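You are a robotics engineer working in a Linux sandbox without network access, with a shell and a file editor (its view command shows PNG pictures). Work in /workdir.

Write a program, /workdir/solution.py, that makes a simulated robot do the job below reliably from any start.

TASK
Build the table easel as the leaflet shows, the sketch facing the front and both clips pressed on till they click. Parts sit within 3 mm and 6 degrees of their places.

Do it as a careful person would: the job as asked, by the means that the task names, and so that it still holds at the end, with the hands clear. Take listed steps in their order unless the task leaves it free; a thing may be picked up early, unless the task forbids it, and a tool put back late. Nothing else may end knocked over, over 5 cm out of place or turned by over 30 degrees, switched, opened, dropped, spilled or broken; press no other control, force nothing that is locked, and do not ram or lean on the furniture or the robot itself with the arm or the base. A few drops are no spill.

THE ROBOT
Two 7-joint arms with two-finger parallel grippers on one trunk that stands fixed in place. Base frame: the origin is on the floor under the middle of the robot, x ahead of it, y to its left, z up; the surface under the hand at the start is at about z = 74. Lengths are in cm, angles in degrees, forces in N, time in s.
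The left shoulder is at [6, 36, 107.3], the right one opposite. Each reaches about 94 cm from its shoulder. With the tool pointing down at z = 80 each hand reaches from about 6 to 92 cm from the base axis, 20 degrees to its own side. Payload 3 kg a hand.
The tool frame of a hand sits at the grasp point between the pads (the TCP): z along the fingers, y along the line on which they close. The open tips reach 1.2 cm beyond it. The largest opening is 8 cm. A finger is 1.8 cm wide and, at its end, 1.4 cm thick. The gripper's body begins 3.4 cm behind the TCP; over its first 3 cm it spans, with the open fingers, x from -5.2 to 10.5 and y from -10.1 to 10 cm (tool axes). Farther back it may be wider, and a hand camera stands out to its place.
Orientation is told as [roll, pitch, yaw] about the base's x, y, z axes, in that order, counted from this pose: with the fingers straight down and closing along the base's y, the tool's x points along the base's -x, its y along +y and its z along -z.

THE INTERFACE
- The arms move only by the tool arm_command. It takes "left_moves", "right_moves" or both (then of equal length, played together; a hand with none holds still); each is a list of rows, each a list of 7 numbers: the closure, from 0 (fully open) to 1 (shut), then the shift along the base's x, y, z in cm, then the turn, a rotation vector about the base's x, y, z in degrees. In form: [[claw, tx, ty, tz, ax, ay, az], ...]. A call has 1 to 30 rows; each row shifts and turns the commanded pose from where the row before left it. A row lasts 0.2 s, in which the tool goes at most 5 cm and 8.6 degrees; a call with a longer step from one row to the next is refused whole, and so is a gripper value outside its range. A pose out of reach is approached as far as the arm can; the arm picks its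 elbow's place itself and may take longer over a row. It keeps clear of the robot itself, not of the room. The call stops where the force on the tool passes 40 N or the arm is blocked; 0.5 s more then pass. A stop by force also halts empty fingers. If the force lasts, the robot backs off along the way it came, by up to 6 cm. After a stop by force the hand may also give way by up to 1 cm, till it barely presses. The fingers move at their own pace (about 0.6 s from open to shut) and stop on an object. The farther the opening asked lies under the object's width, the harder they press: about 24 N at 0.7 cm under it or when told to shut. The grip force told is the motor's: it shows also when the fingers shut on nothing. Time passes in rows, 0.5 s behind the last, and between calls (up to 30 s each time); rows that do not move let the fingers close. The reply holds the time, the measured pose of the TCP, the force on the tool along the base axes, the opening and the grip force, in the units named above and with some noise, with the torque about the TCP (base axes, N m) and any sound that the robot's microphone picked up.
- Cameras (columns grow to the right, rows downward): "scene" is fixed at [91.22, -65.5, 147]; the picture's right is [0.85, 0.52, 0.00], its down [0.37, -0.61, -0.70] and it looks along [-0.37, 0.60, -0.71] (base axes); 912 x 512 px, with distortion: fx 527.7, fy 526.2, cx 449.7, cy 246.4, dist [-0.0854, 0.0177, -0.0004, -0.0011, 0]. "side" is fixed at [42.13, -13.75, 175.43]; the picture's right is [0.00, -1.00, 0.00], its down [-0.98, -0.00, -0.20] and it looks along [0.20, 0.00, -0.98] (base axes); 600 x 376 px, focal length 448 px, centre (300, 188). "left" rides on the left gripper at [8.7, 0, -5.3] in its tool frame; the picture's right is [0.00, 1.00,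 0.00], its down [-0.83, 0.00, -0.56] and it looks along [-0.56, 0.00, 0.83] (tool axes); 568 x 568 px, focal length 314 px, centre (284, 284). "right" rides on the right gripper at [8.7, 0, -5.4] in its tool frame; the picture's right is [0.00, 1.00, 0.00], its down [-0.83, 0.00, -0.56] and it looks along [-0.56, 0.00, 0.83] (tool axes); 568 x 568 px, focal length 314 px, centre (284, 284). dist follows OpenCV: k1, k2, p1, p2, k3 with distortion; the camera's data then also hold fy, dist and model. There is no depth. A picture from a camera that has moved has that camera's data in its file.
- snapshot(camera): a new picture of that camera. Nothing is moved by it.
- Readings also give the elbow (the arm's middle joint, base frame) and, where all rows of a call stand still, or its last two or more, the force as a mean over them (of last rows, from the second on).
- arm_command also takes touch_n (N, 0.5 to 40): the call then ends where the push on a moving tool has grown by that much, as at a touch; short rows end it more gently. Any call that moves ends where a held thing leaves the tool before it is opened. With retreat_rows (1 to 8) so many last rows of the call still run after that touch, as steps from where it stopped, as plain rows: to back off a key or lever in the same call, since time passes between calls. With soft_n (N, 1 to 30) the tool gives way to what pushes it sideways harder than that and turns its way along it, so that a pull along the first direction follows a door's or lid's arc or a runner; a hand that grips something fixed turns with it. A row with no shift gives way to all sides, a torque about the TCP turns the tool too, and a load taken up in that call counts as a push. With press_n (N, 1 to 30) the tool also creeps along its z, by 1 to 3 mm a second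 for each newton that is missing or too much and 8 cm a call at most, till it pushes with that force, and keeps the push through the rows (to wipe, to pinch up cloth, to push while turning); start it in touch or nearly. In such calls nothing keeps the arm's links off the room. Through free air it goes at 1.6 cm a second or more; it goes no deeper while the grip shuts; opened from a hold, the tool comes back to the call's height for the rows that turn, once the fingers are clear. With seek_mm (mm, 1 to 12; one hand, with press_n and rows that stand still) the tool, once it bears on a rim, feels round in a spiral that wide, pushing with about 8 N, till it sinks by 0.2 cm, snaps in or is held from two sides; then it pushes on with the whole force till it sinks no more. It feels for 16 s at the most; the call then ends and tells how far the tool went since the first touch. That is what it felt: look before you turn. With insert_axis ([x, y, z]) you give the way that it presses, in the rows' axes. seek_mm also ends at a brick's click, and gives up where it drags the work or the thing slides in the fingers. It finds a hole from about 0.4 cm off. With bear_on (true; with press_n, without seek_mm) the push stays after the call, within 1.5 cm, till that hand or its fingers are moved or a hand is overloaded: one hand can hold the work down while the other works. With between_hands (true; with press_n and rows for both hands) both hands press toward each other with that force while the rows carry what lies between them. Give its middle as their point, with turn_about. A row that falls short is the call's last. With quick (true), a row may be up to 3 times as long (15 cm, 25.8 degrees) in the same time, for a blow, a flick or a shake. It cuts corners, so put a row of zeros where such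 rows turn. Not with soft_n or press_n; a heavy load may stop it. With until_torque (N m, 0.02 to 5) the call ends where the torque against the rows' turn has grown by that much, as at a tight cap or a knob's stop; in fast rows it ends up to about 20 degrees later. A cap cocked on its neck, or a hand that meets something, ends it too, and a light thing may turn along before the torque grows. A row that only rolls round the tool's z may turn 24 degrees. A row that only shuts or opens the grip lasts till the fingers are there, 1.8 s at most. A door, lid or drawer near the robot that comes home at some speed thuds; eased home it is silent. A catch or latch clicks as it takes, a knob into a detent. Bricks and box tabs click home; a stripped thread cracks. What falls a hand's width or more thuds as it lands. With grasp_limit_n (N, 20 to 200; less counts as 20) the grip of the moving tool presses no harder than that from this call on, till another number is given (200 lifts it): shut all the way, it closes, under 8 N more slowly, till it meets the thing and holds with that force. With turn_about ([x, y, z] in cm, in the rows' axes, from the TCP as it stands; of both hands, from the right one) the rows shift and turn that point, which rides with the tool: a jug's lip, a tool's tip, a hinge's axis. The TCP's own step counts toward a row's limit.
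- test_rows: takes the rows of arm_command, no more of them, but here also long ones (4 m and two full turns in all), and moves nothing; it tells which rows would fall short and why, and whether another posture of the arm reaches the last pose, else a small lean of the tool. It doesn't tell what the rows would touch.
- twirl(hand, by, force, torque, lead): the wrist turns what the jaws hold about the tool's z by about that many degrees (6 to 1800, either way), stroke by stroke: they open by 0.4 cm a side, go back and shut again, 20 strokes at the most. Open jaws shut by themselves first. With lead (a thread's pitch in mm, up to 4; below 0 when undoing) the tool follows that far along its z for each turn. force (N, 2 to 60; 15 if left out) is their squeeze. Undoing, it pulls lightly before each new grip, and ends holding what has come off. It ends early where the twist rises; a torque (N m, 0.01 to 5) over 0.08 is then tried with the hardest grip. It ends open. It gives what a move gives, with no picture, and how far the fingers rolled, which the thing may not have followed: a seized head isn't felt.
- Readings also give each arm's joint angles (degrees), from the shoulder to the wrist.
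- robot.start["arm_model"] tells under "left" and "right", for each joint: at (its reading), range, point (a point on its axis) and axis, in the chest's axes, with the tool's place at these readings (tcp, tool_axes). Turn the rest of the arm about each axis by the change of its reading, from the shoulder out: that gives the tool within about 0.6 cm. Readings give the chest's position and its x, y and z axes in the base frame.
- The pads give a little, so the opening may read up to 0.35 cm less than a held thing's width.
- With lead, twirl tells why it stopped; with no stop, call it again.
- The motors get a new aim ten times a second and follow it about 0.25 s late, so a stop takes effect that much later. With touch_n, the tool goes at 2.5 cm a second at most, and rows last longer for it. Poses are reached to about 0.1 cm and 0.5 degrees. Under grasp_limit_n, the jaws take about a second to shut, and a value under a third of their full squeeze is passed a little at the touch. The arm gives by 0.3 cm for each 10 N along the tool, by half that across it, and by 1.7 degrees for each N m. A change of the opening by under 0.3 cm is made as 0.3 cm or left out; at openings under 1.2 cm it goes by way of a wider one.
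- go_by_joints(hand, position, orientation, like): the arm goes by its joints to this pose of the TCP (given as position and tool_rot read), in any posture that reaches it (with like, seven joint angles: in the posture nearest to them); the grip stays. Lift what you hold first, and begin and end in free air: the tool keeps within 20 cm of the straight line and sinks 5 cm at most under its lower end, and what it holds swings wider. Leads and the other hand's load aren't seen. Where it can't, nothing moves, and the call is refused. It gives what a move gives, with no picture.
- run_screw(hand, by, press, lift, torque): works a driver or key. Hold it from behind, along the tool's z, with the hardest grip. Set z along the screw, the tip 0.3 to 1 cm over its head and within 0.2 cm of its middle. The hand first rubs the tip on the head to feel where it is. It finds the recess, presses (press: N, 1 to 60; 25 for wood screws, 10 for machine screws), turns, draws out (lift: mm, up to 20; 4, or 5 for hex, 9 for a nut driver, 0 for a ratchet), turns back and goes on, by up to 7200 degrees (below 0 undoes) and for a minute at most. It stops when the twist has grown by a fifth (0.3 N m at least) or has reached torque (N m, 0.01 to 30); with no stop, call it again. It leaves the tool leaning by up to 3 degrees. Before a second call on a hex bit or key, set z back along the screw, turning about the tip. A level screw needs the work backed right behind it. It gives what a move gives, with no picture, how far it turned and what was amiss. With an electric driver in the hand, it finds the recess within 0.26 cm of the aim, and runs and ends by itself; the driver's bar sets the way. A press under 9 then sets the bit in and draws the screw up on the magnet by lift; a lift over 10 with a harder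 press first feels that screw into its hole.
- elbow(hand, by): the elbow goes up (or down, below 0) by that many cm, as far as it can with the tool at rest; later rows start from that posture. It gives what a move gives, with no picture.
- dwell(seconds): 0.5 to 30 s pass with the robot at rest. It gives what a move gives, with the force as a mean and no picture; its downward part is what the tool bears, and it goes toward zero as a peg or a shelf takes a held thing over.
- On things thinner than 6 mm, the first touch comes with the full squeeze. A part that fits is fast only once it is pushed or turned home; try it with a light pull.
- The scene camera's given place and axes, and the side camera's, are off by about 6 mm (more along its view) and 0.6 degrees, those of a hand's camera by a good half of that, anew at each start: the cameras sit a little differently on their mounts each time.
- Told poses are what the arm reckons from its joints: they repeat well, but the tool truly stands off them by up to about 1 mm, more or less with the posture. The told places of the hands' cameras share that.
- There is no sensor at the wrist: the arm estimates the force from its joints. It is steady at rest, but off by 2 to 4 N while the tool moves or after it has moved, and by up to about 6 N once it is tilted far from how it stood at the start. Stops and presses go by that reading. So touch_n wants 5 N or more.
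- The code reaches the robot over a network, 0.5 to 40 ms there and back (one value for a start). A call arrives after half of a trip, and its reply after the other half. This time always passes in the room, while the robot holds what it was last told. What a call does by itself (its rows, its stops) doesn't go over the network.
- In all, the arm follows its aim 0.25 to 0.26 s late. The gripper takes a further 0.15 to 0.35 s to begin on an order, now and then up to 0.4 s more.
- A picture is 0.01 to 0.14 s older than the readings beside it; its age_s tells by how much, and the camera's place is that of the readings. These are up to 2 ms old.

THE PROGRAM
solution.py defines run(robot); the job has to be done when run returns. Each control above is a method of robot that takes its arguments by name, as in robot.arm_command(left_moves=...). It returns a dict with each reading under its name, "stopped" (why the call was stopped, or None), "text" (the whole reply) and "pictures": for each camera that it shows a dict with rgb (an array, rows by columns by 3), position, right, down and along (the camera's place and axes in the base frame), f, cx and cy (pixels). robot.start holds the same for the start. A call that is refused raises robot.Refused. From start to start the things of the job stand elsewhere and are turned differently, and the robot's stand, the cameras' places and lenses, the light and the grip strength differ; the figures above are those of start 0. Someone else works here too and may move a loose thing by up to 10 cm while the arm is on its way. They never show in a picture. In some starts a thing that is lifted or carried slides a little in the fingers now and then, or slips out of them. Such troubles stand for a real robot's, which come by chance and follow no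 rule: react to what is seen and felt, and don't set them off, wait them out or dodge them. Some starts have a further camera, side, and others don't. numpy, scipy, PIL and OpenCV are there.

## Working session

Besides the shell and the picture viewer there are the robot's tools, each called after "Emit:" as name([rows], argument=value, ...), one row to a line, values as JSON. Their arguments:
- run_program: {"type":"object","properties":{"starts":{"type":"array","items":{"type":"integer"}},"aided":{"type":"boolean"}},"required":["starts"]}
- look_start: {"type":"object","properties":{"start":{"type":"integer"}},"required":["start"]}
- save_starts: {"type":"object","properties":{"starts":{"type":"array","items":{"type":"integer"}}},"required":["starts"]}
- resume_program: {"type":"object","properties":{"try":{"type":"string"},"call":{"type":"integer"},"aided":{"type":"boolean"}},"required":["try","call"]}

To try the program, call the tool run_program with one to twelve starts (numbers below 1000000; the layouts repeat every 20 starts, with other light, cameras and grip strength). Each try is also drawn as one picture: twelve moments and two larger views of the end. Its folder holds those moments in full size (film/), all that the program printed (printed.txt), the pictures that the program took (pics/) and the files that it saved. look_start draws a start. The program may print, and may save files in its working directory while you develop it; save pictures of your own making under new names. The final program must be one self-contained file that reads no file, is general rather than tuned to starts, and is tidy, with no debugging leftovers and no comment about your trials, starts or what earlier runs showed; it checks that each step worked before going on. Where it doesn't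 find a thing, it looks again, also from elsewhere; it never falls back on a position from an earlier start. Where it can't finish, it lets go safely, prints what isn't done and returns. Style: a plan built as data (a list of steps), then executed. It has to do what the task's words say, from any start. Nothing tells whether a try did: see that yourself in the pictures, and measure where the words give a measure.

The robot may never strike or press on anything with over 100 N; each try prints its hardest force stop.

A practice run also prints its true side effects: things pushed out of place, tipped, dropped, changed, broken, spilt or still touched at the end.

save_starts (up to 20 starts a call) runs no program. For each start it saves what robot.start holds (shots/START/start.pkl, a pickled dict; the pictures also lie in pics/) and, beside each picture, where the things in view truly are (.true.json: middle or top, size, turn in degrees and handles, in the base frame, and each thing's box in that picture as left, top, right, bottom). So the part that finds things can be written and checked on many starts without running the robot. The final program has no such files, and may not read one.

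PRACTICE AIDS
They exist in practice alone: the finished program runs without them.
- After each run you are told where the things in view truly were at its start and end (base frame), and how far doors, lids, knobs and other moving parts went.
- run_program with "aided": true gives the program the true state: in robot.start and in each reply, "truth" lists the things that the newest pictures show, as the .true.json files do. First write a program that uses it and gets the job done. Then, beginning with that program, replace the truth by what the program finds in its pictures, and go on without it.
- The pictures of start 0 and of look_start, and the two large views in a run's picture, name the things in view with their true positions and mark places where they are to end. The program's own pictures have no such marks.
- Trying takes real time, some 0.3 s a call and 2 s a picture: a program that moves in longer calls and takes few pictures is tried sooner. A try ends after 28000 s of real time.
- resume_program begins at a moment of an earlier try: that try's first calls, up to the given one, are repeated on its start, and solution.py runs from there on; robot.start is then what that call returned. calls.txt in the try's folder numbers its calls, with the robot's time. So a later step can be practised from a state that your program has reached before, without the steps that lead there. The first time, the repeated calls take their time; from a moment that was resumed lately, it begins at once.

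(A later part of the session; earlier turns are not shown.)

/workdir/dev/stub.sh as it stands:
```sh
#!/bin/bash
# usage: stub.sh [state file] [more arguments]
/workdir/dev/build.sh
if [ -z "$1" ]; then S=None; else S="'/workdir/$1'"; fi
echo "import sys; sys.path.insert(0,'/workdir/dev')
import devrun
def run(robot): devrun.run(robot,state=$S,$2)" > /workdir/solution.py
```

```bash
cd /workdir && cat src/h_grips.py
```

```text
# ---------------------------------------------------------------------------- choosing a grip

# The tool's pose in the part's frame once it is held, and while the fingers close on it.
Grip = namedtuple("Grip", "tool closing width cost")

# Where each part can be pinched: the point between the pads, the line on which they close, the width, a cost.
PINCHES = {
    SIDE: [((0, 0.7, 12.3), X, 0.9, 0)],
    RAIL: [((x, 0, z), Y, 0.9, 0.3 * abs(x) + cost) for x in (0, -0.6, 0.6, -3, 3, -7.5, 7.5)
           for z, cost in ((1.8, 0), (2.6, 0.4))]
    + [((x, y, 1.4), Z, 2.8, 1 + 0.1 * abs(x)) for x in (0, -4.3, 4.3, -7.3, 7.3) for y in (-0.95, 0.95)],
    LEDGE: [((x, 0, z), Y, 2.9, 0.1 * abs(x) + z - 1.5) for x in (0, -4, 4, -8.3, 8.3, -8.8, 8.8) for z in (1.5, 1.8)],
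    BOARD: [((x, 0, z), Y, 0.6, 0.2 * abs(x) + z - 13.3) for x in (0, -2.5, 2.5, -8.3, 8.3) for z in (13.3, 14.1)],
    CLIP: [((x, 0, 2.0), Y, 1.3, 3 * abs(x)) for x in (0, -0.4, 0.4)]
    + [((0, y, 2.0), X, 3.0, 2) for y in (-1.0, 1.0)],
    CUP: [(x * np.cross(across, Z) + z * Z, across, 3.6, 0.3 * abs(x) + cost) for across in (X, Y)
          for x in (0, -1.1, 1.1) for z, cost in ((4.6, 0), (5.3, 0.3), (6.0, 0.8))]
    + [(y * across + 5.2 * Z, across, 0.25, 2) for across in (X, Y) for y in (-1.675, 1.675)],
}
# A light bar that stands close to something may be taken askew: it tips into line with the pads.
SKEWS = {RAIL: (0, -15, 15), LEDGE: (0, -12, 12)}


@functools.cache
def grips(kind):
    """All grips on a part: each pinch from every direction, with the camera to either side."""
    found = []
    for (point, across, width, cost), skew in itertools.product(PINCHES[kind], SKEWS.get(kind, (0,))):
        for way, degrees in itertools.product((across, -across), np.arange(0, 360, 7.5)):
            along = turn(across, degrees) @ (Y if across is Z else -Z)
            axes = np.c_[np.cross(way, along), way, along]
            if not skew or (across is Y and along[2] < -0.8):
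                found.append(Grip(pose(point, axes), pose(point, turn(X, skew) @ axes), width, cost + abs(skew) / 5))
    return found


def lean(tool):
    return np.degrees(np.arccos(np.clip(-tool[..., 2, 2], -1, 1)))


def strain(hand, tools, most_lean=62):
    """Postures for these tool poses and what each costs; out of reach costs without end."""
    tools = np.asarray(tools)
    postures, costs = np.zeros((len(tools), 7)), np.full(len(tools), np.inf)
    upright = lean(tools) < most_lean
    if upright.any():
        found, reached = hand.chain.solve(tools[upright])
        room = np.minimum(found - hand.chain.low, hand.chain.high - found).min(1)
        cost = (lean(tools[upright]) / 35) ** 2 + (np.maximum(25 - room, 0) / 12) ** 2
        cost += (np.maximum(60 - found[:, 3], 0) / 15) ** 2 + (np.maximum(np.abs(found[:, 4]) - 40, 0) / 50) ** 2
        cost += np.maximum(-hand.outward * tools[upright, 1, 3], 0) / 25
        postures[upright], costs[upright] = found, np.where(reached, cost, np.inf)
    return postures, costs


def cheapest(options, extra_cost, count=1, limit=14.0):
    """The best of some (cost, option) pairs, with a further cost that is worked out only where it can matter."""
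    best = []
    for cost, option in sorted(options, key=lambda entry: entry[0]):
        if cost >= limit:
            break
        cost += extra_cost(option)
        if cost < limit:
            best = sorted(best + [(cost, option)], key=lambda entry: entry[0])[:count]
            limit = best[-1][0] if len(best) == count else limit
    return best


class Site:
    """A pose from which a part is taken or to which it is put, with the ways to it for a hand.

    The part comes out of it along `out`, and is free once it has gone as far as `depth`.
    """

    def __init__(self, kind, frame, room, out=Z, depth=1.5, taking=False):
        self.kind, self.frame, self.room, self.out, self.depth, self.taking = kind, frame, room, out, depth, taking
        self.known = {}

    def tool(self, grip):
        return self.frame @ (grip.closing if self.taking else grip.tool)

    def gap(self, grip):
        return grip.width + (1.6 if self.taking else 1.0)

    def strains(self, hand, some):
        return strain(hand, np.reshape([self.tool(grip) for grip in some], (-1, 4, 4)))[1]

    def within_reach(self, hand):
        """The grips that this hand can have here, as far as its joints go, and their costs."""
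        some = grips(self.kind)
        costs = self.strains(hand, some) + [grip.cost for grip in some]
        return [grip for grip, cost in zip(some, costs) if cost < np.inf], costs[costs < np.inf]

    def remembered(self, topic, grip, work_out):
        key = topic, self.tool(grip).tobytes()
            self.known[key] = work_out(self.tool(grip))

    def empty_way(self, grip):
        """The cost and the poses of the open hand's way out, which is also its way in."""
        return self.remembered("empty", grip, lambda tool: self.room.plus(
            apply(self.frame, self.kind.outline)).way_out(tool, [(-tool[:3, 2], 6)], self.gap(grip)))

    def loaded_way(self, grip):
        """The same for the hand with the part in it."""
        load, free = (self.kind.solid, inverse(grip.tool)), (self.out, self.depth + 0.4)
        return self.remembered("loaded", grip, lambda tool: min(
            (self.room.way_out(tool, [free, (way, 1.5)], grip.width, load) for way in (self.out, -tool[:3, 2])),
            key=lambda found: found[0]))

    def cost(self, hand, grip, loaded=True):
        """What the narrowness here costs with this grip; without end if the hand or its arm has no room."""
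        cost, path = self.empty_way(grip)
        if path and loaded:
            more, lifting = self.loaded_way(grip)
            cost, path = cost + more, lifting and path + lifting

        def arm_follows(tool):
            postures, reached = hand.chain.solve([tool, *path])
            return (reached.all() and np.ptp(postures, axis=0).max() < 90
                    and min(self.room.arm_clearance(hand.chain, posture) for posture in postures) > 1)
        return cost if path and self.remembered(hand.name, grip, arm_follows) else np.inf


class InHand:
    """Takes the place of the site that a part comes from, when a hand holds it already."""

    def __init__(self, thing, room):
        self.kind, self.room, self.hand = thing.kind, room, thing.hand
        self.grips = [thing.grip._replace(tool=inverse(thing.frame))]
        far, angle = difference(thing.grip.tool, self.grips[0].tool)
        self.grips += [thing.grip] * int(far < 0.4 and angle < 5)

    def within_reach(self, hand):
        some = self.grips if hand is self.hand else []
        return some, 3.0 * np.arange(len(some))

    def cost(self, hand, grip):
        return 0.0


# ---------------------------------------------------------------------------- planning a move

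# A hand with this grip brings the part to a site. There the other hand may take it over, with the onward grip.
Move = namedtuple("Move", "hand grip site onward", defaults=[None])

# Balls that cover a gripper, as middle and radius, and places at which the two hands can meet.
GRIPPER_BALLS = np.array([(0, y, -7, 4.0) for y in (-7.5, -4, 0, 4, 7.5)] + [(0, y, -1.5, 1.8) for y in (-2, 2)]
                         + [(0, 0, z, 6.5) for z in (-15, -22)] + [(9.2, 0, -6.4, 3.0), (-3.5, 0, -6.4, 2.8)])
HANDS_APART = 2.0
MEETING_PLACES = list(itertools.product((44, 52, 60), (-12, 0, 12), (92, 99, 106)))


def shortlist(hands, site, count):
    """The cheapest hands and grips for one site alone."""
    options = [(cost, (hand, grip)) for hand in hands for grip, cost in zip(*site.within_reach(hand))]
    return cheapest(options, lambda option: site.cost(*option), count)


def direct(hands, source, targets):
    """The cheapest move that brings a part straight to one of the targets."""
    options = []
    for hand in hands:
        some, costs = source.within_reach(hand)
        options += [(cost, Move(hand, grip, target)) for target in targets
                    for grip, cost in zip(some, costs + target.strains(hand, some))]

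    def narrowness(move):
        if move.site.empty_way(move.grip)[0] == np.inf:
            return np.inf
        return source.cost(move.hand, move.grip) + move.site.cost(move.hand, move.grip)
    return cheapest(options, narrowness)


def by_way_of(hands, source, targets, spots):
    """The cheapest move to a spot on the table from which another grip leads to one of the targets."""
    firsts = shortlist(hands, source, 25)
    seconds = [entry for target in targets for entry in shortlist(hands, target, 5)]
    if not (firsts and seconds and spots):
        return []
    ups = [Site(spot.kind, spot.frame, spot.room, depth=spot.depth, taking=True) for spot in spots]
    putting, taking = (np.array([cost + strain(hand, [site.tool(grip) for site in sites])[1]
                                 for cost, (hand, grip) in holds]) for holds, sites in ((firsts, spots), (seconds, ups)))
    least = putting.min(0) + taking.min(0)
    moves = {}

    def narrowness(i):
        down = cheapest(zip(putting[:, i], (hold for _, hold in firsts)), lambda hold: spots[i].cost(*hold))
        up = down and cheapest(zip(taking[:, i], (hold for _, hold in seconds)), lambda hold: ups[i].cost(*hold))
        moves[i] = down and Move(*down[0][1], spots[i])
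        return down[0][0] + up[0][0] - least[i] if up else np.inf
    return [(cost, moves[i]) for cost, i in cheapest(zip(least, range(len(spots))), narrowness, limit=24)]


def from_hand_to_hand(hands, source, targets):
    """The cheapest move to the other hand, which takes the part with a grip that leads to one of the targets."""
    options = []
    for (giver, taker), target in itertools.product((hands, hands[::-1]), targets):
        (givings, here), (takings, there) = source.within_reach(giver), target.within_reach(taker)
        if givings and takings:
            theirs = np.array([apply(grip.tool, GRIPPER_BALLS[:, :3]) for grip in takings])
            radii = GRIPPER_BALLS[:, 3]
            for giving, cost in zip(givings, here):
                gaps = cdist(theirs.reshape(-1, 3), apply(giving.tool, GRIPPER_BALLS[:, :3])) - radii
                gaps = (gaps.min(1).reshape(len(takings), -1) - radii).min(1)
                costs = cost + there + np.maximum(6 - gaps, 0) ** 2 / 4
                options += [(costs[i], (giver, giving, taker, takings[i], target))
                            for i in np.flatnonzero((gaps > HANDS_APART) & (costs < 16))]

    def narrowness(option):
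        giver, giving, taker, taking, target = option
        return np.inf if source.cost(giver, giving) == np.inf else source.cost(giver, giving) + target.cost(taker, taking)
    found = []
    for cost, (giver, giving, taker, taking, _) in cheapest(options, narrowness, count=10, limit=20):
        found += [(cost + more, Move(giver, giving, site, taking))
                  for more, site in meeting(source, giver, giving, taker, taking)]
    return sorted(found, key=lambda entry: entry[0])[:1]


def meeting(source, giver, giving, taker, taking):
    """The best site in the air for a handover: both tools lean alike, each to the side of its own arm."""
    up = -unit(giving.tool[:3, 2] + taking.tool[:3, 2])
    across = apply(giving.tool, -20 * Z) - apply(taking.tool, -20 * Z)
    across = unit(across - up * (across @ up)) * giver.outward
    middle = (giving.tool[:3, 3] + taking.tool[:3, 3]) / 2
    frames = [pose(place, turn(Z, yaw) @ [np.cross(across, up), across, up]) @ pose(-middle)
              for place in MEETING_PLACES for yaw in range(-60, 61, 15)]
    (givers, here), (takers, there) = (strain(hand, [frame @ grip.tool for frame in frames], most_lean=75)
                                       for hand, grip in ((giver, giving), (taker, taking)))

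    def narrowness(i):
        cost = Site(source.kind, frames[i], source.room, depth=0).cost(giver, giving)
        for hand, grip, other, theirs, posture in ((taker, taking, giver, giving, givers[i]),
                                                   (giver, giving, taker, taking, takers[i])):
            room = source.room.plus(arm_points(other.chain, posture, frames[i] @ theirs.tool, theirs.width + 1.0))
            cost += Site(source.kind, frames[i], room, taking=hand is taker).cost(hand, grip, loaded=False)
        return cost
    costs = here + there + [(frame[2, 3] - TABLE) / 20 for frame in frames]
    return [(cost, Site(source.kind, frames[i], source.room, depth=0))
            for cost, i in cheapest(zip(costs, range(len(frames))), narrowness, limit=20)]


def lookouts(hand, room, hiders, points, blind):
    """The best tool poses from which a free hand sees these points, looking across the direction `blind`."""
    angles = list(itertools.product(range(0, 360, 15), (110, 125, 140), range(0, 360, 45)))
    cameras = [(far, pose(points.mean(0) - far * axes[:, 2], axes @ turn(X, aside)))
               for axes in Rotation.from_euler("ZXZ", angles, degrees=True).as_matrix()
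               for far in (22, 27, 33, 40) for aside in (8, -20)]
    tools = np.array([camera for _, camera in cameras]) @ inverse(hand.mount)
    sights = unit(points.mean(0) - np.array([camera[:3, 3] for _, camera in cameras]))
    postures, costs = strain(hand, tools)
    costs = 0.3 * costs + [(far / 20) ** 2 for far, _ in cameras] + 6 * (sights @ blind) ** 2 + 2 * sights[:, 2] ** 2

    def hindrance(i):
        if room.spare(tools[i], WIDEST).min() < 3 or room.arm_clearance(hand.chain, postures[i]) < 3.5:
            return np.inf
        seen_from = inverse(cameras[i][1])
        solids = [(solid, seen_from @ frame) for solid, frame in hiders + [(fingers(WIDEST), tools[i])]]
        return 7 * (first_hit(solids, apply(seen_from, points)) < 0.99).mean()
    return [tools[i] for _, i in cheapest(zip(costs, range(len(tools))), hindrance, count=3)]
```

```bash
cd /workdir && cat src/i_bench.py
```

```text
# ---------------------------------------------------------------------------- the bench

KIT = {BASE: 1, RACK: 1, HOLDER: 1, SIDE: 2, BOARD: 1, CLIP: 2, LEDGE: 1, RAIL: 2, CUP: 1}
# Camera places for the left hand, with pitch and yaw; the right hand's are their mirror images.
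LOOKOUTS = [((40, 26, 119), 24, 0), ((60, 24, 119), 24, 0), ((56, 32, 115), 12, -85), ((54, 14, 115), 15, 65)]
MORE_LOOKOUTS = [((34, 18, 116), 34, -35), ((70, 17, 118), 8, 0), ((48, 42, 117), 22, -45)]
CONFIRMED, CERTAIN = 0.5, 0.62
ABOUT_TURN = pose(axes=turn(Z, 180))


class Bench:
    """The table, what is known of the things on it, and the two hands that look at them."""

    def __init__(self, robot):
        readings = dict(robot.start)
        self.hands = [Hand(robot, name, readings) for name in ("left", "right")]
        self.hands[0].partner, self.hands[1].partner = reversed(self.hands)
        self.things, self.seated, self.pressed_on = [], {}, set()
        self.backdrop, self.wall, self.bare = np.zeros((0, 3)), np.inf, np.zeros((0, 2))

    def all_of(self, kind):
        return [thing for thing in self.things if thing.kind is kind]

    @property
    def base(self):
        if not self.all_of(BASE):
            raise Trouble("the base is not to be seen")
        return self.all_of(BASE)[0]

    def held(self, hand):
        return next((thing for thing in self.things if thing.hand is hand), None)

    # ---- moving about

    def room(self, *without):
        clouds = [apply(t.pose, t.kind.outline) for t in self.things if t not in without]
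        return Room(np.vstack([self.backdrop, *clouds]), self.wall)

    def with_arm(self, room, hand):
        return room.plus(arm_points(hand.chain, hand.posture, hand.tool, hand.gap))

    def travel(self, hand, goal):
        thing = self.held(hand)
        room = self.with_arm(self.room(thing), hand.partner)
        gap = hand.gap if thing else max(hand.gap, WIDEST * (1 - hand.closure))
        route = room.route(hand, goal, gap, thing and (thing.kind.solid, thing.frame))
        if route is None:
            raise Trouble(f"there is no clear way for the {hand.name} hand")
        hand.move(*route, settle=1)
        if difference(hand.tool, goal)[0] > 1:
            raise Trouble(f"the {hand.name} hand fell short")

    def park(self, hand):
        goal = pose((38, 43 * hand.outward, 112), TOOL_DOWN)
        if difference(hand.tool, goal)[0] > 3:
            self.travel(hand, goal)

    # ---- looking

    def survey(self):
        """Looks the table over from above, adjusts the cameras and finds everything."""
        for hand in self.hands:
            hand.move(shifted(hand.tool, Z * (113 - hand.tool[2, 3])))
        views = self.look_round(LOOKOUTS)
        for hand in self.hands:
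            hand.table_shade = table_shade([view for view in views if view.hand is hand])
        hints = self.take_stock(views, self.hands)
        self.backdrop, self.wall, self.bare = Chart(views, self.things).backdrop()
        self.search(views, hints, self.hands)
        unknowns = {thing: at_rest(thing, 0.15, 1) for thing in self.things}
        unknowns.update({hand: mount_error(hand, 0.2, 0.2) for hand in self.hands})
        unknowns.update({view: Unknown(np.eye(4), 0.04, 0.05) for view in views})
        Fit(views, unknowns, self.things).refine(((6, 2.5), (4, 1.5), (4, 1.2))).commit()
        self.sort_out()

    def review(self, place=None):
        """Looks the table over again, closely at one place, and brings what is known of it up to date."""
        views = self.look_at(place) if place is not None else []
        for hand in self.hands:
            self.park(hand)
        views += self.look_round(LOOKOUTS)
        if self.all_of(BASE) and not self.measure_easel(views, roughly=True):
            self.forget(self.base, *self.seated.values())
        standing = [thing for thing in self.things if thing.hand is None]
        support = Fit(views, {thing: at_rest(thing, 0.05, 0.5) for thing in standing}, self.things).refine().support()
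        note("review", *((t.kind.name, support[t]) for t in support))
        self.forget(*(thing for thing, (share, count) in support.items() if share < 0.6 and count > 20))
        self.search(views, self.take_stock(views))
        self.sort_out()
        for step in PLAN:
            if step.name in self.seated:
                thing, seat = self.seated[step.name], self.base.pose @ step.seat
                note("  seated", step.name, to_twist(inverse(seat) @ thing.pose @ nearest_twin(step.kind, thing.pose, seat)) * (1, 1, 1, 57.3, 57.3, 57.3))
        if not any(map(self.held, self.hands)):
            self.bare = Chart(views, self.things).backdrop()[2]

    def forget(self, *things):
        self.things = [thing for thing in self.things if thing not in things]
        self.seated = {name: thing for name, thing in self.seated.items() if thing not in things}

    def sort_out(self):
        """Works out which parts are in their seats."""
        self.seated = {}
        for step in PLAN if self.all_of(BASE) else ():
            for thing in self.all_of(step.kind):
                if thing.hand is None and self.sits(thing, step) and (not step.press or step.name in self.pressed_on):
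                    self.seated[step.name] = thing

    def sits(self, thing, step):
        """Whether a part is right down in its seat. It may lean there, as the rails will set a side upright."""
        seat = self.seat(step)
        miss = inverse(seat) @ thing.pose @ nearest_twin(step.kind, thing.pose, seat)
        feet = apply(miss, np.outer(step.notches, X)) - np.outer(step.notches, X)
        return bool((np.abs(feet) < (0.3, 0.3, 0.2)).all()) and difference(miss, np.eye(4))[1] < 5.5

    def look_round(self, lookouts):
        views, free = [], [hand for hand in self.hands if not self.held(hand)]
        for (x, y, z), pitch, yaw in lookouts:
            for hand in free:
                hand.move(hand.tool_for_camera((x, y * hand.outward, z), pitch, yaw * hand.outward))
            views += [hand.look() for hand in free]
        return views

    def look_at(self, place):
        """Close pictures of one place, from as many sides as a free hand can get to."""
        views = []
        for hand in sorted(self.hands, key=lambda hand: -hand.outward * place[1]):
            if not self.held(hand) and len(views) < 2:
                self.park(hand.partner)
                for pitch, yaw in ((30, 0), (5, -70), (0, 0), (5, 70)):
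                    along = (turn(Z, yaw) @ turn(Y, pitch) @ TOOL_DOWN @ hand.mount[:3, :3])[:, 2]
                    camera = (*place[:2], TABLE + 2) - 36 * along
                    with contextlib.suppress(Trouble):
                        self.travel(hand, hand.tool_for_camera(camera, pitch, yaw))
                        views.append(hand.look())
                self.park(hand)
        return views

    def missing(self):
        return [kind for kind, count in KIT.items() for _ in range(count - len(self.all_of(kind)))]

    def search(self, views, hints, hands=()):
        """Takes more pictures while something is missing: from elsewhere, and of what looked most like it."""
        for close in (True, False, True):
            if self.missing() and (hints or not close):
                for hand in self.hands:
                    self.park(hand)
                views += sum(map(self.look_at, hints[:2]), []) if close else self.look_round(MORE_LOOKOUTS)
                hints = self.take_stock(views, hands)

    def take_stock(self, views, hands=()):
        """Looks in these pictures for all that is missing; gives the places where something is in doubt."""
        hints = []
        for kind in self.missing():
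            load = [(rider, seat) for rider, seat in STORED.get(kind, ()) if rider is not RAIL and not self.seated]
            adjusted, best = hands if kind is BASE else (), (0.0, None)
            for guesses, askew in self.guesses(kind, views):
                best = max(best, recognise(kind, guesses, views, self.things, load, adjusted, askew),
                           key=lambda found: found[0])
                note("seeking", kind.name, len(guesses), askew, best[0])
                if best[0] > CERTAIN or (best[0] > CONFIRMED and kind not in PINCHES):
                    break
            if best[0] > CONFIRMED:
                self.things.append(best[1].commit().things[0])
                note("found", kind.name, best[0], self.things[-1].middle(), self.things[-1].pose[2, :3])
            elif best[1]:
                hints.append(best[1].things[0].middle())
        return hints

    def guesses(self, kind, views):
        """Lists of poses to try, the likeliest first: the part's usual places, the table, and on top of things."""
        seats = [stand.pose @ seat for stand in self.things for stored, seat in STORED.get(stand.kind, ())
                 if stored is kind]
        seats += [seat @ ABOUT_TURN for seat in seats if len(kind.twins) == 1]
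        seats += [self.base.pose @ step.seat for step in PLAN if step.kind is kind and self.all_of(BASE)]
        yield [seat for seat in seats if not crowded(Thing(kind, seat), self.all_of(kind), 0.3)], False
        chart, ways = Chart(views, self.things), resting(kind)
        yield chart.guesses(kind, ways[:1], [TABLE], 8) + chart.guesses(kind, ways[1:] * (kind in PINCHES), [TABLE], 6), False
        if kind in PINCHES:
            yield chart.guesses(kind, ways, [TABLE + 1.1, TABLE + 2.0], 8), True

    def relocate(self, thing, view):
        """Corrects a part's pose from a close picture; tells whether it is still there."""
        fit = Fit([view], {thing: at_rest(thing, 0.5, 3)}, self.things)
        share, count = fit.search(pixels_for(1.5, thing, [view])).refine().support()[thing]
        note("relocate", thing.kind.name, fit.colouring(thing), share, count, fit.twists()[:3], np.degrees(fit.twists()[3:]))
        there = share * count / (count + 4) > 0.55 and fit.colouring(thing) > 0.35
        if there:
            fit.commit()
        return there

    def refit(self, thing, views, slight, *large):
        """Adjusts a part's pose slightly, or by much if that explains the pictures clearly better.

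        Gives the share of its edges that the pictures then confirm.
        """
        best = Fit(views, {thing: slight}, self.things).refine()
        share, count = best.support()[thing]
        for unknown in large:
            fit = Fit(views, {thing: unknown}, self.things).search(36).refine()
            if fit.support()[thing][0] > share + 0.04 + 2 / (count + 1):
                note("refit", thing.kind.name, share, fit.support()[thing], fit.twists()[:3], np.degrees(fit.twists()[3:]))
                best, (share, count) = fit, fit.support()[thing]
            if share > 0.78:
                break
        best.commit()
        return share

    def measure_easel(self, views, held=None, roughly=False):
        """Corrects the poses of the base, the parts on it and a part in a hand; tells whether the easel is there.

        All pictures but the first may be a little out, as the two arms don't reckon quite alike.
        """
        base, riders = self.base, dict.fromkeys(self.seated.values(), self.base)
        if roughly:
            Fit(views, {base: at_rest(base, 0.5, 1.6)}, self.things, riders).search(20).commit()
        unknowns = {step.name: step for step in PLAN}
        unknowns = {part: in_seat(part, base.pose @ unknowns[name].seat) for name, part in self.seated.items()}
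        unknowns.update({view: Unknown(view.hand.mount, 0.08, 0.12) for view in views[1:]})
        unknowns.update({base: at_rest(base, 0.12, 0.4)} | ({held: in_fingers(held, 0.1, 1)} if held else {}))
        fit = Fit(views, unknowns, self.things, riders).refine(((9, 3.5), (5, 2), (4, 1.2)))
        support = fit.support()
        note("measure", *(f"{t.kind.name[:2]} {support[t][0]:.2f}/{support[t][1]}" for t in support),
             *(unknowns[v].twist[:3] for v in views[1:2]))
        fit.commit()
        shares, counts = np.transpose([support[thing] for thing in support if thing is not held])
        return shares @ counts > CONFIRMED * counts.sum()

    def bearings(self, step):
        """The points at which a part touches others in its seat: as planned, and as those parts truly stand."""
        points, planned, actual = apply(self.base.pose @ step.seat, step.kind.outline), [], []
        earlier = itertools.takewhile(lambda other: other is not step, PLAN)
        bearers = [(self.base.pose @ done.seat, self.seated[done.name]) for done in earlier if done.name in self.seated]
        for place, bearer in [(self.base.pose, self.base), *bearers]:
            planned.append(points[bearer.kind.solid.distance(apply(inverse(place), points)) < 0.3])
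            actual.append(apply(bearer.pose @ nearest_twin(bearer.kind, bearer.pose, place) @ inverse(place), planned[-1]))
        return np.vstack(planned), np.vstack(actual)

    def seat(self, step):
        """Where a part has to go: its place in the plan, moved as the parts that bear it are."""
        planned, actual = self.bearings(step)
        if not len(planned):
            return self.base.pose @ step.seat
        spin = Rotation.align_vectors(actual - actual.mean(0), planned - planned.mean(0))[0].as_matrix()
        return pose(actual.mean(0), spin) @ pose(-planned.mean(0)) @ self.base.pose @ step.seat

    def spots(self, thing):
        """Sites on the bare table at which a part could be set down upright."""
        room, bare = self.room(thing), cKDTree(self.bare)
        tall = cKDTree(room.points[room.points[:, 2] > TABLE + 3, :2])
        middles = sorted(self.bare[::23], key=lambda at: 0.15 * np.linalg.norm(at - (55, 0)) - min(tall.query(at)[0], 18))
        chosen, spots = [], []
        for middle in middles:
            if len(spots) < 200 and all(np.linalg.norm(middle - other) > 6 for other in chosen):
                frames = [pose((*middle, TABLE), turn(Z, yaw)) @ resting(thing.kind)[0]
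                          for yaw in range(0, 360 // len(thing.kind.twins), 22)]
                rim = block(*zip(thing.kind.solid.low - 1.5, thing.kind.solid.high + 1.5))
                frames = [frame for frame in frames
                          if bare.query(apply(frame, np.vstack([rim, thing.kind.skin[::9]]))[:, :2])[0].max() < CELL
                          and room.clearance(thing.kind.solid, shifted(frame, Z)) > 0.99]
                chosen += [middle] * bool(frames)
                spots += frames
        return [Site(thing.kind, spot, room, depth=0.5) for spot in spots]
```

```bash
cd /workdir && cat src/j_work.py src/k_plan.py; cat tmp/brief.sh
```

```text
# ---------------------------------------------------------------------------- handling the parts

# Offsets along the easel's x and y that are tried in turn when a part bears on a rim, in steps of its play there.
NUDGES = np.array([(0, 0), (0, 0), (1, 0.3), (-1, -0.3), (-0.3, 1), (0.3, -1), (2, -0.5), (-2, 0.5), (0.5, 2), (-0.5, -2),
                   (1.3, 1.3), (-1.3, -1.3), (1.3, -1.3), (-1.3, 1.3), (3.3, 0), (-3.3, 0)])


class Builder(Bench):
    """Carries out the steps of the plan."""

    def __init__(self, robot):
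        super().__init__(robot)
        self.in_work = None

    def advance(self, step):
        """Makes the next move of a step: brings its part to the seat, to the other hand or to the table."""
        self.in_work = None
        thing, source, seats, move = self.choose(step)
        self.in_work = thing
        note("way", step.name, move.hand.name, move.grip.tool[:3, 3], move.grip.width, lean(move.site.tool(move.grip)),
             move.site.frame[:3, 3], move.onward and move.onward.tool[:3, 3])
        self.park(move.hand.partner)
        if thing.hand is None:
            self.take(move.hand, thing, move.grip, source)
        if move.onward:
            self.hand_over(thing, move.site, move.onward)
        elif move.site in seats:
            self.put_in(thing, move.site, step)
        else:
            self.set_down(thing, move.site)

    def choose(self, step):
        """The part to use for a step, where it comes from, its seats, and its next move."""
        held = [thing for thing in self.things if thing.hand]
        if held and held[0].kind is not step.kind:
            return held[0], None, [], self.move_aside(held[0])
        parts = held or [thing for thing in self.all_of(step.kind) if thing not in self.seated.values()]
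        if not parts:
            raise Trouble(f"the {step.kind.name} is not to be seen")
        cases, out = [], self.base.pose[:3, :3] @ step.out
        for thing in parts:
            room = self.room(thing)
            source = InHand(thing, room) if held else Site(thing.kind, thing.pose, room, taking=True)
            seats = [Site(step.kind, self.seat(step) @ twin, room, out, max(step.rims) + 0.5) for twin in step.kind.twins]
            cases.append((thing, source, seats))
        for planner in (lambda thing, source, seats: direct(self.hands, source, seats),
                        lambda thing, source, seats: by_way_of(self.hands, source, seats, self.spots(thing)),
                        lambda thing, source, seats: from_hand_to_hand(self.hands, source, seats)):
            found = [(cost, *case, move) for case in cases for cost, move in planner(*case)]
            if found:
                return min(found, key=lambda entry: entry[0])[1:]
        raise Trouble(f"no grip leads from where the {step.kind.name} is to its seat")

    def move_aside(self, thing):
        """The move that brings a part in a hand to a free spot on the table."""
        found = direct(self.hands, InHand(thing, self.room(thing)), self.spots(thing))
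        if not found:
            raise Trouble(f"there is no place to set the {thing.kind.name} down")
        return found[0][1]

    def finish(self):
        """Sets down what is still held and takes the hands clear."""
        for thing in [thing for thing in self.things if thing.hand]:
            hand = thing.hand
            with contextlib.suppress(Trouble):
                self.set_down(thing, self.move_aside(thing).site)
            if thing.hand:
                with contextlib.suppress(Trouble):
                    hand.move(shifted(hand.tool, (TABLE - hand.tool[2, 3]) * Z), pace=0.5, touch_n=6)
                hand.open_to(thing.grip.width + 1.5)
                self.forget(thing)
                hand.move(hand.tool @ pose(-8 * Z), pace=1, touch_n=15)
        for hand in self.hands:
            with contextlib.suppress(Trouble):
                self.park(hand)

    def recover(self):
        """Gets the hands free after a trouble and finds out how things stand."""
        place = None if self.in_work is None else self.in_work.middle()
        for hand in self.hands:
            hand.stay(2)
            if self.held(hand) and not self.holds(hand):
                self.held(hand).pass_to(None)
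                hand.move(shifted(hand.tool, 4 * Z), pace=1, touch_n=15)
        if self.in_work and self.in_work.hand is None:
            self.forget(self.in_work)
        self.review(None if self.in_work and self.in_work.hand else place)

    # ---- taking and letting go

    def holds(self, hand):
        return abs(hand.gap - self.held(hand).grip.width) < min(0.45, 0.7 * self.held(hand).grip.width)

    def check_hold(self, hand):
        if not self.holds(hand):
            raise Trouble("the part has slipped out")

    def grasp(self, hand, thing, grip, site):
        """Comes up to a part, measuring it on the way, and closes the fingers on it."""
        approach = inverse(site.tool(grip)) @ site.empty_way(grip)[1][-1]
        hand.closure = 1 - site.gap(grip) / WIDEST
        self.travel(hand, site.tool(grip) @ approach)
        if not self.relocate(thing, hand.look()) or apart(thing.kind, thing.pose, site.frame) > 0.6:
            raise Trouble("the part is not where it was")
        goal = thing.pose @ grip.closing
        hand.move(goal @ approach, goal @ pose((0, 0, -3.5)), pace=3)
        if not hand.move(goal, pace=0.5, touch_n=8, settle=1) and self.relocate(thing, hand.look()):
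            hand.move(thing.pose @ grip.closing, settle=1)
            hand.open_to(0)
            note("gripped", hand.gap, hand.readings[hand.name + "_grip_force"], hand.force)
            if abs(hand.gap - grip.width) < 0.3:
                thing.frame, thing.hand, thing.grip = inverse(grip.tool), hand, grip
                return
            hand.open_to(site.gap(grip))
        hand.move(goal @ approach, pace=1.5)
        raise Trouble("the fingers did not get round the part")

    def take(self, hand, thing, grip, site):
        self.grasp(hand, thing, grip, site)
        shift = hand.tool[:3, 3] - site.tool(grip)[:3, 3]
        lifts = [pose(tool[:3, 3] + shift, hand.tool[:3, :3]) for tool in site.loaded_way(grip)[1]]
        hand.move(lifts[0], pace=0.6)
        hand.move(*lifts[1:], pace=3)

    def measure_hold(self, thing, views):
        self.check_hold(thing.hand)
        down = -thing.hand.tool[2, :3] * (1, 0, 1)
        starts = [np.r_[slide * down, 0, np.radians(tip), 0] for slide, tip in (
            (0, 0), (1.1, 0), (2.2, 0), (3.3, 0), (0, 12), (0, -12), (0, 24), (0, -24))]
        return self.refit(thing, views, in_fingers(thing, 0.05, 0.5), *(in_fingers(thing, 0.5, 5, at) for at in starts))

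    def let_go(self, hand, grip, site):
        back = inverse(site.tool(grip)) @ site.empty_way(grip)[1][-1]
        start = hand.aim
        hand.open_to(site.gap(grip))
        hand.move(start @ pose((0, 0, -2.5)), pace=0.8)
        hand.move(start @ back, pace=3, settle=1)

    def set_down(self, thing, site):
        hand, grip = thing.hand, thing.grip
        self.travel(hand, site.loaded_way(grip)[1][-1])
        self.measure_hold(thing, [hand.look()])
        goal = site.frame @ inverse(thing.frame)
        hand.move(shifted(goal, 1.2 * Z), pace=2)
        hand.move(shifted(goal, -0.2 * Z), pace=0.15, touch_n=6, settle=1)
        thing.hand, thing.frame = None, site.frame
        self.let_go(hand, grip, site)
        if not self.relocate(thing, hand.look()):
            raise Trouble("the part did not stay where it was set down")

    def hand_over(self, thing, site, onward):
        giver, taker, grip = thing.hand, thing.hand.partner, thing.grip
        self.travel(giver, site.tool(grip))
        self.measure_hold(thing, [giver.look()])
        thing.pass_to(None)
        try:
            meeting = Site(thing.kind, thing.pose, self.with_arm(site.room, giver), taking=True)
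            if meeting.cost(taker, onward, loaded=False) == np.inf:
                raise Trouble("the hands have no room to meet")
            self.grasp(taker, thing, onward, meeting)
        except Trouble:
            thing.pass_to(giver)
            raise
        self.let_go(giver, grip, Site(thing.kind, site.frame, site.room))
        self.park(giver)

    # ---- putting in

    def put_in(self, thing, site, step):
        hand = thing.hand
        fitting = Fitting(self, thing, step, site)
        grip, site = fitting.line_up()
        try:
            fitting.feed()
        except Trouble:
            if not (step.press and hand.clicked):
                if self.holds(hand):
                    hand.move(*site.loaded_way(grip)[1], pace=0.6, touch_n=20)
                raise
        if step.press:
            self.pressed_on.add(step.name)
        thing.pass_to(None)
        self.let_go(hand, grip, site)
        self.check_seat(thing, step, [watcher.look() for watcher in fitting.watchers])

    def check_seat(self, thing, step, views):
        """Makes sure that a part has stayed in its seat after the fingers have left it."""
        self.measure_easel(views)
        support = self.refit(thing, views, loose(thing, 0.1, 1), loose(thing, 0.4, 3))
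        seat = self.seat(step)
        note("released", support, to_twist(inverse(seat) @ thing.pose @ nearest_twin(step.kind, thing.pose, seat)) * (1, 1, 1, 57.3, 57.3, 57.3))
        if support < 0.6 or not self.sits(thing, step):
            raise Trouble("the part is not in its seat")
        self.seated[step.name] = thing


class Fitting:
    """One part on its way into its seat, watched by the hand that holds it and, from the side, by the other."""

    def __init__(self, builder, thing, step, site):
        self.builder, self.thing, self.hand, self.step, self.site = builder, thing, thing.hand, step, site
        self.twin = nearest_twin(step.kind, builder.seat(step), site.frame)
        self.watchers = [self.hand]
        self.seat = self.spread = None

    def measure(self, roughly=False):
        builder, views = self.builder, [watcher.look() for watcher in self.watchers]
        if roughly and not builder.measure_easel(views, roughly=True):
            raise Trouble("the easel is not where it was")
        builder.measure_hold(self.thing, views)
        builder.measure_easel(views, self.thing)
        self.seat = builder.seat(self.step)
        planned, actual = builder.bearings(self.step)
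        along = apply(inverse(builder.base.pose @ self.step.seat), planned)[:, 0]
        self.spread = np.polyfit(along, apply(inverse(self.seat), actual)[:, 0] - along, 1)[0]
        note("at", self.heights(), self.miss(), 12 * self.spread)

    def miss(self):
        part = self.thing.pose @ inverse(self.twin)
        return np.array([apply(inverse(self.seat) @ part, (x, 0, 0))[:2] - (x * (1 + self.spread), 0) for x in self.step.notches])

    def heights(self, tool=None):
        """How far the part's notches, or its foot, stand above their places."""
        part = (self.hand.tool if tool is None else tool) @ self.thing.frame @ inverse(self.twin)
        feet = np.outer(self.step.notches, X)
        return (apply(part, feet) - apply(self.seat, feet)) @ self.site.out

    def tool_for(self, heights, notch=0.0, nudge=(0, 0)):
        """The tool's pose with the notches at these heights, and the one at x = `notch` just over its bearer."""
        tilt = turn(Y, np.degrees((heights[0] - heights[-1]) / 12))
        aside = self.seat[:3, :2] @ np.add(nudge, (notch * self.spread, 0))
        part = shifted(self.seat @ self.step.entry @ pose(axes=tilt), np.mean(heights) * self.site.out + aside)
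        return part @ self.twin @ inverse(self.thing.frame)

    def way_in(self):
        """Plans anew for things as they are now; gives the grip and the poses from the seat outward."""
        self.site = Site(self.step.kind, self.seat @ self.twin, self.builder.room(self.thing), self.site.out, self.site.depth)
        for grip in InHand(self.thing, self.site.room).grips:
            if self.site.cost(self.hand, grip) < np.inf:
                return grip, self.site.loaded_way(grip)[1]
        raise Trouble("there is no room for the hand at the seat")

    def line_up(self):
        """Brings the part to just over its seat; gives the grip as it is now and the site."""
        self.seat = self.builder.seat(self.step)
        self.builder.travel(self.hand, shifted(self.way_in()[1][-1], 3 * Z))
        self.measure(roughly=True)
        self.post_watcher(self.site.tool(self.way_in()[0]))
        self.measure(roughly=True)
        grip, way = self.way_in()
        self.hand.move(way[-1], pace=1.5)
        if self.hand.move(*reversed(way), pace=0.5, touch_n=10, settle=1):
            self.hand.move(way[-1], pace=0.5, touch_n=20)
            raise Trouble("something is in the way")
        return grip, self.site

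    def post_watcher(self, lowest):
        """Brings the free hand to where it sees what the holding hand can't: the part's place along the pads."""
        builder, hand, watcher = self.builder, self.hand, self.hand.partner
        posture = hand.chain.solve([lowest], [hand.posture])[0][0]
        room = builder.with_arm(builder.room(), hand).plus(arm_points(hand.chain, posture, lowest, hand.gap))
        hiders = [(thing.kind.solid, thing.pose) for thing in builder.things if thing is not self.thing]
        hiders += [(GRIPPER, lowest), (fingers(round(hand.gap, 1)), lowest)]
        points = apply(shifted(self.seat, min(self.step.rims) * self.site.out), self.step.kind.outline[::5])
        watcher.closure = 0.0
        for tool in lookouts(watcher, room, hiders, points, lowest[:3, 0]):
            with contextlib.suppress(Trouble):
                builder.travel(watcher, tool)
                watcher.stay()
                self.watchers.append(watcher)
                note("watcher", apply(inverse(self.seat), (tool @ watcher.mount)[:3, 3]), lean(tool))
                return

    def feed(self):
        """Takes the part past the rims of its seat one by one, and then home."""
        step, tries = self.step, Counter()
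        self.hand.clicked = False
        while not (step.press and self.hand.clicked):
            self.measure()
            ahead = [rim for rim in step.rims for height in self.heights() if height > rim - 0.15]
            if tries[0] and self.heights().max() < 0.15 and not step.press:
                break
            if tries[len(ahead)] == (len(NUDGES) if ahead else 4):
                raise Trouble("the part does not go in")
            if ahead:
                self.pass_rim(max(ahead), NUDGES[tries[len(ahead)]] * step.rims[max(ahead)])
            else:
                self.push_home()
            tries[len(ahead)] += 1

    def pass_rim(self, rim, nudge):
        """Lowers the part a little way past a rim. At the last rim it is tilted to enter one notch at a time."""
        hand, notches = self.hand, np.array(self.step.notches)
        outside = self.heights() > rim - 0.15
        first = np.where(outside, self.heights(self.seat @ self.twin @ self.thing.grip.tool), np.inf).argmin()

        def tool_at(height):
            if rim > min(self.step.rims):
                return self.tool_for(np.full(len(notches), height), nudge=nudge)
            heights = np.where(outside, height + 0.5, rim - 0.35)
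            heights[first] = height
            return self.tool_for(heights, notches[first], nudge)

        note("rim", rim, first, nudge)
        if self.heights()[first] < rim + 0.6:
            hand.move(tool_at(rim + 0.8), pace=0.3, touch_n=15)
        for height in (0.6, 0.4, 0.2, -0.35):
            touched = hand.creep(tool_at(rim + height))
            if touched:
                break
        note("down", height, touched, self.heights(), self.miss(), hand.force)

    def push_home(self):
        """Takes the part right down. A rail or the ledge brings the sides upright on the way."""
        hand, level = self.hand, np.ones(len(self.step.notches))
        planned = inverse(self.seat) @ self.builder.base.pose @ self.step.seat
        sway = planned[0, 3] * (len(level) > 1), 0
        touched = hand.creep(self.tool_for(0.25 * level, nudge=sway)) or hand.creep(self.tool_for(-0.25 * level, nudge=sway), touch_n=9)
        note("home", touched, self.heights(), self.miss(), hand.force, sway)
        for force in self.step.press:
            if not hand.clicked:
                hand.stay(12, press_n=force, insert_axis=[float(v) for v in -self.site.out])
                note("pressed", force, hand.clicked, self.heights(), self.miss(), hand.force)
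        if self.step.press and not hand.clicked:
            hand.move(self.tool_for((min(self.step.rims) + 0.6) * level), pace=0.3, touch_n=15)


# ---------------------------------------------------------------------------- the plan

# seat: the part's pose in the base's frame; out: the way in which it comes out of it;
# rims: the heights over the seat at which it can catch, each with the play that it has there along x and y;
# notches: where along its length it bears; entry: how it is held off its seat while it goes in;
# press: the forces that are tried in turn till it clicks.
Step = namedtuple("Step", "name kind seat rims notches out entry press", defaults=[(0,), Z, np.eye(4), ()])

LEAN = turn(X, -18.6)
BOARD_SEAT = pose((-2.5, -2.66, 5.4), LEAN) @ pose((0, -0.3, 0))
SOCKET_RIMS = {1.2: (0.06, 0.06)}
RAIL_RIMS = {2.8: (0.07, 0.04), 1.4: (0.06, 0.06)}
CLIP_RIMS = {1.4: (0.03, 0.07), 0.5: (0.13, 0)}
PLAN = [
    Step("left side", SIDE, pose((-8.5, 0, 0.8)), SOCKET_RIMS),
    Step("right side", SIDE, pose((3.5, 0, 0.8)), SOCKET_RIMS),
    Step("low rail", RAIL, pose((-2.5, 4.8, 2.6)), RAIL_RIMS, (-6, 6)),
    Step("top rail", RAIL, pose((-2.5, 2.2, 13.0)), RAIL_RIMS, (-6, 6)),
    Step("ledge", LEDGE, pose((-2.5, -3.95, 3.8)), {0.6: (0.08, 0.08)}, (-6, 6)),
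    Step("board", BOARD, BOARD_SEAT, {0.7: (0, 0.1)}, entry=pose((0, -0.04, 0), turn(X, 0.7))),
    Step("left clip", CLIP, BOARD_SEAT @ pose((-5.5, 0, 13.6)), CLIP_RIMS, out=LEAN @ Z, press=(18, 30)),
    Step("right clip", CLIP, BOARD_SEAT @ pose((5.5, 0, 13.6)), CLIP_RIMS, out=LEAN @ Z, press=(18, 30)),
    Step("cup", CUP, pose((9.2, 3.0, 0.8)), SOCKET_RIMS),
]
MOST_MOVES = 8


def note(*a):
    pass


def run(robot):
    builder, moves = Builder(robot), Counter()

    def undone():
        return [step for step in PLAN if step.name not in builder.seated]

    def attempt(work, *arguments):
        try:
            work(*arguments)
        except Trouble as trouble:
            print(f"Looking again, because {trouble}.")
            note("TROUBLE", trouble)
            with contextlib.suppress(Trouble):
                builder.recover()

    attempt(builder.survey)
    while undone() and moves[undone()[0].name] < MOST_MOVES:
        moves[undone()[0].name] += 1
        attempt(builder.advance, undone()[0])
        if not undone():
            attempt(builder.review)
    builder.finish()
    print("Not done: " + ", ".join(step.name for step in undone()) if undone() else "The easel is built.")
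#!/bin/bash
# usage: brief.sh NNN
for d in /workdir/runs/$1_start*; do echo "--- $(basename $d)"; python3 - $d/log.txt <<'P'
import sys,re
out=[];cur=None
for l in open(sys.argv[1]):
    w=l.split()
    if len(w)<3 or not w[0].isdigit():
        if re.match(r'\S*(Error|Trouble|Refused)',l): out.append('EXC '+l.strip()[:150])
        continue
    if w[2]=='====': out.append('| '+w[0]+':'+''.join(x[0] for x in w[3:-1])+w[-1][:5])
    elif w[2]=='down': out.append('d'+l.split('[')[1].split()[2])
    elif w[2]=='pressed': out.append('p'+l.split('[')[1].split()[2])
    elif w[2]=='TROUBLE': out.append('!'+w[0]+'<'+' '.join(w[3:]).replace('stopped in row','row').replace('; the commanded pose is now the measured one','')[:60]+'>')
    elif w[2]=='heard': out.append('~'+l.split('heard',1)[1].split(')')[0][2:40].strip())
    elif w[2]=='real': out.append('END '+w[1]+' real '+w[3])
print(' '.join(out))
P
done
```

```bash
cd /workdir && cat > tmp/brief.sh <<'EOF'
#!/bin/bash
# usage: brief.sh NNN
for d in /workdir/runs/$1_start*; do echo "--- $(basename $d)"; python3 - $d/log.txt <<'P'
import sys,re
out=[];cur=None
for l in open(sys.argv[1]):
    w=l.split()
    if len(w)<3 or not w[0].isdigit():
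        if re.match(r'\S*(Error|Trouble|Refused)',l): out.append('EXC '+l.strip()[:150])
        continue
    if w[2]=='====': out.append('| '+w[0]+':'+''.join(x[0] for x in w[3:-1])+w[-1][:5])
    elif w[2]=='down': out.append('x' if w[4]=='True' else 'v')
    elif w[2]=='home': out.append('h'+l.split('[')[1].split(']')[0].replace(' ',','))
    elif w[2]=='pressed': out.append('p'+w[3]+w[4][0])
    elif w[2]=='refit': out.append('r')
    elif w[2]=='TROUBLE': out.append('!'+w[0]+'<'+' '.join(w[3:]).replace('stopped in row','row').replace('; the commanded pose is now the measured one','')[:60]+'>')
    elif w[2]=='heard': out.append('~'+' '.join(w[3:])[:30])
    elif w[2]=='PRINT' and w[3]!='Looking': out.append('** '+' '.join(w[3:]))
    elif w[2]=='real': out.append('END '+w[1]+' real '+w[3])
print(' '.join(out))
P
done
EOF
dev/stub.sh && python3 -c "import sys;sys.path.insert(0,'dev');import easel, devrun; print('ok')"; cat dev/spy.py; cat tmp/t3.py tmp/replay.py tmp/calls.py tmp/pics.py
```

```text
ok
"""Development only: wraps the robot, logs calls and keeps pictures."""
import pickle, numpy as np, time, cv2
class Spy:
    def __init__(s,robot,quiet=False):
        s._r=robot; s.start=robot.start; s.Refused=robot.Refused; s.log=[]; s.n=0; s.last=dict(robot.start); s.tag=''; s.quiet=quiet; s.calls=[]
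    def __getattr__(s,name):
        f=getattr(s._r,name)
        def g(**k):
            s.n+=1
            o=f(**k)
            if name=='snapshot':
                p=dict(o['pictures'][k['camera']]); p['rgb']=cv2.imencode('.png',np.asarray(p['rgb']))[1]
                a=k['camera']; p.update(arm=a,tag=f'{s.n} {s.tag}',truth=o.get('truth'),gap=s.last.get(a+'_finger_gap'),call=s.n); s.log.append(p)
            else:
                s.last.update(o)
            s.calls.append((s.n,name,k,{a:b for a,b in o.items() if a!='pictures'}))
            return o
        return g
    def save(s):
        pickle.dump(dict(start={k:v for k,v in s.start.items() if k!='pictures'},start_pics={h:{k:v for k,v in s.start['pictures'][h].items() if k!='rgb'} for h in s.start['pictures']},pics=s.log,calls=s.calls),open('spy.pkl','wb'))
import sys; sys.path.insert(0,'/workdir/dev')
from tools import *
import devrun
def state(run,n):
    _,b=devrun.load_state(f'{run}/state_{n}.pkl')
    d=pickle.load(open(run+'/spy.pkl','rb')); H={h.name:h for h in b.hands}; V={}
    for p in d['pics']:
        p=dict(p); p['rgb']=cv2.imdecode(p['rgb'],1); V[p['call']]=(p,H[p['arm']])
    def view(c):
        for n_,name,k,o in d['calls']:
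            if n_<c and name!='snapshot': b.hands[0].readings.update(o)
        return View(V[c][0],V[c][1])
    return b,view
if __name__=='__main__':
    b,view=state('runs/011_start17',92)
    rail=[t for t in b.all_of(RAIL) if t not in b.seated.values()][0]
    ims=[]
    for c in (103,107,119,123):
        v=view(c); h=v.hand
        g=[g for g in grips(RAIL) if np.allclose(g.tool[:3,3],(0,0,2.6)) and g.tool[2,2]<-.999][0]
        rail.frame=inverse(g.tool); rail.hand=h
        if c<110: ims.append(overlay(v,b.things,1.15))
        u={rail:in_fingers(.4,4)}
        f=Fit([v],u,b.things).search(24).refine(); print(c,f.twists().round(3),f.support()[rail],np.sqrt(np.diag(np.linalg.inv(f.normal))).round(3))
    grid(ims,2)
# offline replay of the measurements of one insertion
import sys; sys.path.insert(0,'/workdir/tmp')
from t3 import *
def setup(run,n):
    b,view=state(run,n)
    way=[l for l in open(run+'/log.txt') if l.startswith(f'{n} ') and ' way ' in l][0]
    step=[s for s in PLAN if s.name in way][0]
    thing,source,_,move=b.choose(step)
    if thing.hand is None: thing.hand=move.hand; thing.grip=move.grip; thing.frame=inverse(move.grip.tool)
    return b,view,step,thing,move
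if __name__=='__main__':
    run,n=sys.argv[1],int(sys.argv[2]); b,view,step,thing,move=setup(run,n)
    easel.note=lambda *a:print(*map(devrun.fmt,a))
    for c in map(int,sys.argv[3].split(',')):
        vs=[view(c-1),view(c)]
        b.measure_easel(vs,roughly=True); b.measure_hold(thing,vs); b.measure_easel(vs,thing)
        for s in PLAN[:2]: print(tw(inverse(b.base.pose@s.seat)@b.seated[s.name].pose))
    T=[b.base,*b.seated.values(),thing]
    crop=[int(a) for a in sys.argv[5].split(',')] if len(sys.argv)>5 else None
    grid([overlay(vs[0],T,1.3),overlay(vs[1],T,float(sys.argv[4]),crop=crop)],2)
import sys,pickle
d=pickle.load(open(sys.argv[1]+'/spy.pkl','rb'))
a,b=int(sys.argv[2]),int(sys.argv[3])
for n,name,k,o in d['calls']:
    if a<=n<=b and name!='snapshot':
        kk={x:(len(y) if isinstance(y,list) else y) for x,y in k.items()}
        print(n,name,kk)
        if len(sys.argv)>4: print(o['text']); print([x for x in o])
        else:
            h='left' if 'left_moves' in k else 'right'
            print('   ',o['t'],o[h+'_position'],o[h+'_tool_rot'],'F',o[h+'_wrist_force'],'T',o[h+'_torque'],'gap',o[h+'_finger_gap'],o[h+'_grip_force'],o['stopped'])
import sys; sys.path.insert(0,'/workdir/dev')
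from tools import *
d=pickle.load(open(sys.argv[1]+'/spy.pkl','rb')); want=[int(a) for a in sys.argv[2].split(',')]
sc=float(sys.argv[3]) if len(sys.argv)>3 else 0.7
crop=[int(a) for a in sys.argv[4].split(',')] if len(sys.argv)>4 else None
ims=[]
class V: pass
for p in d['pics']:
    if p['call'] in want:
        v=V(); v.rgb=cv2.imdecode(p['rgb'],1)
        im=overlay(v,[],sc,crop=crop).copy(); cv2.putText(im,str(p['call']),(4,16),0,.6,(0,255,255),2); ims.append(im)
print([p['call'] for p in d['pics'] if min(want)-6<p['call']<max(want)+6])
grid(ims,min(len(ims),max(1,int(1300/ims[0].shape[1]))))
```

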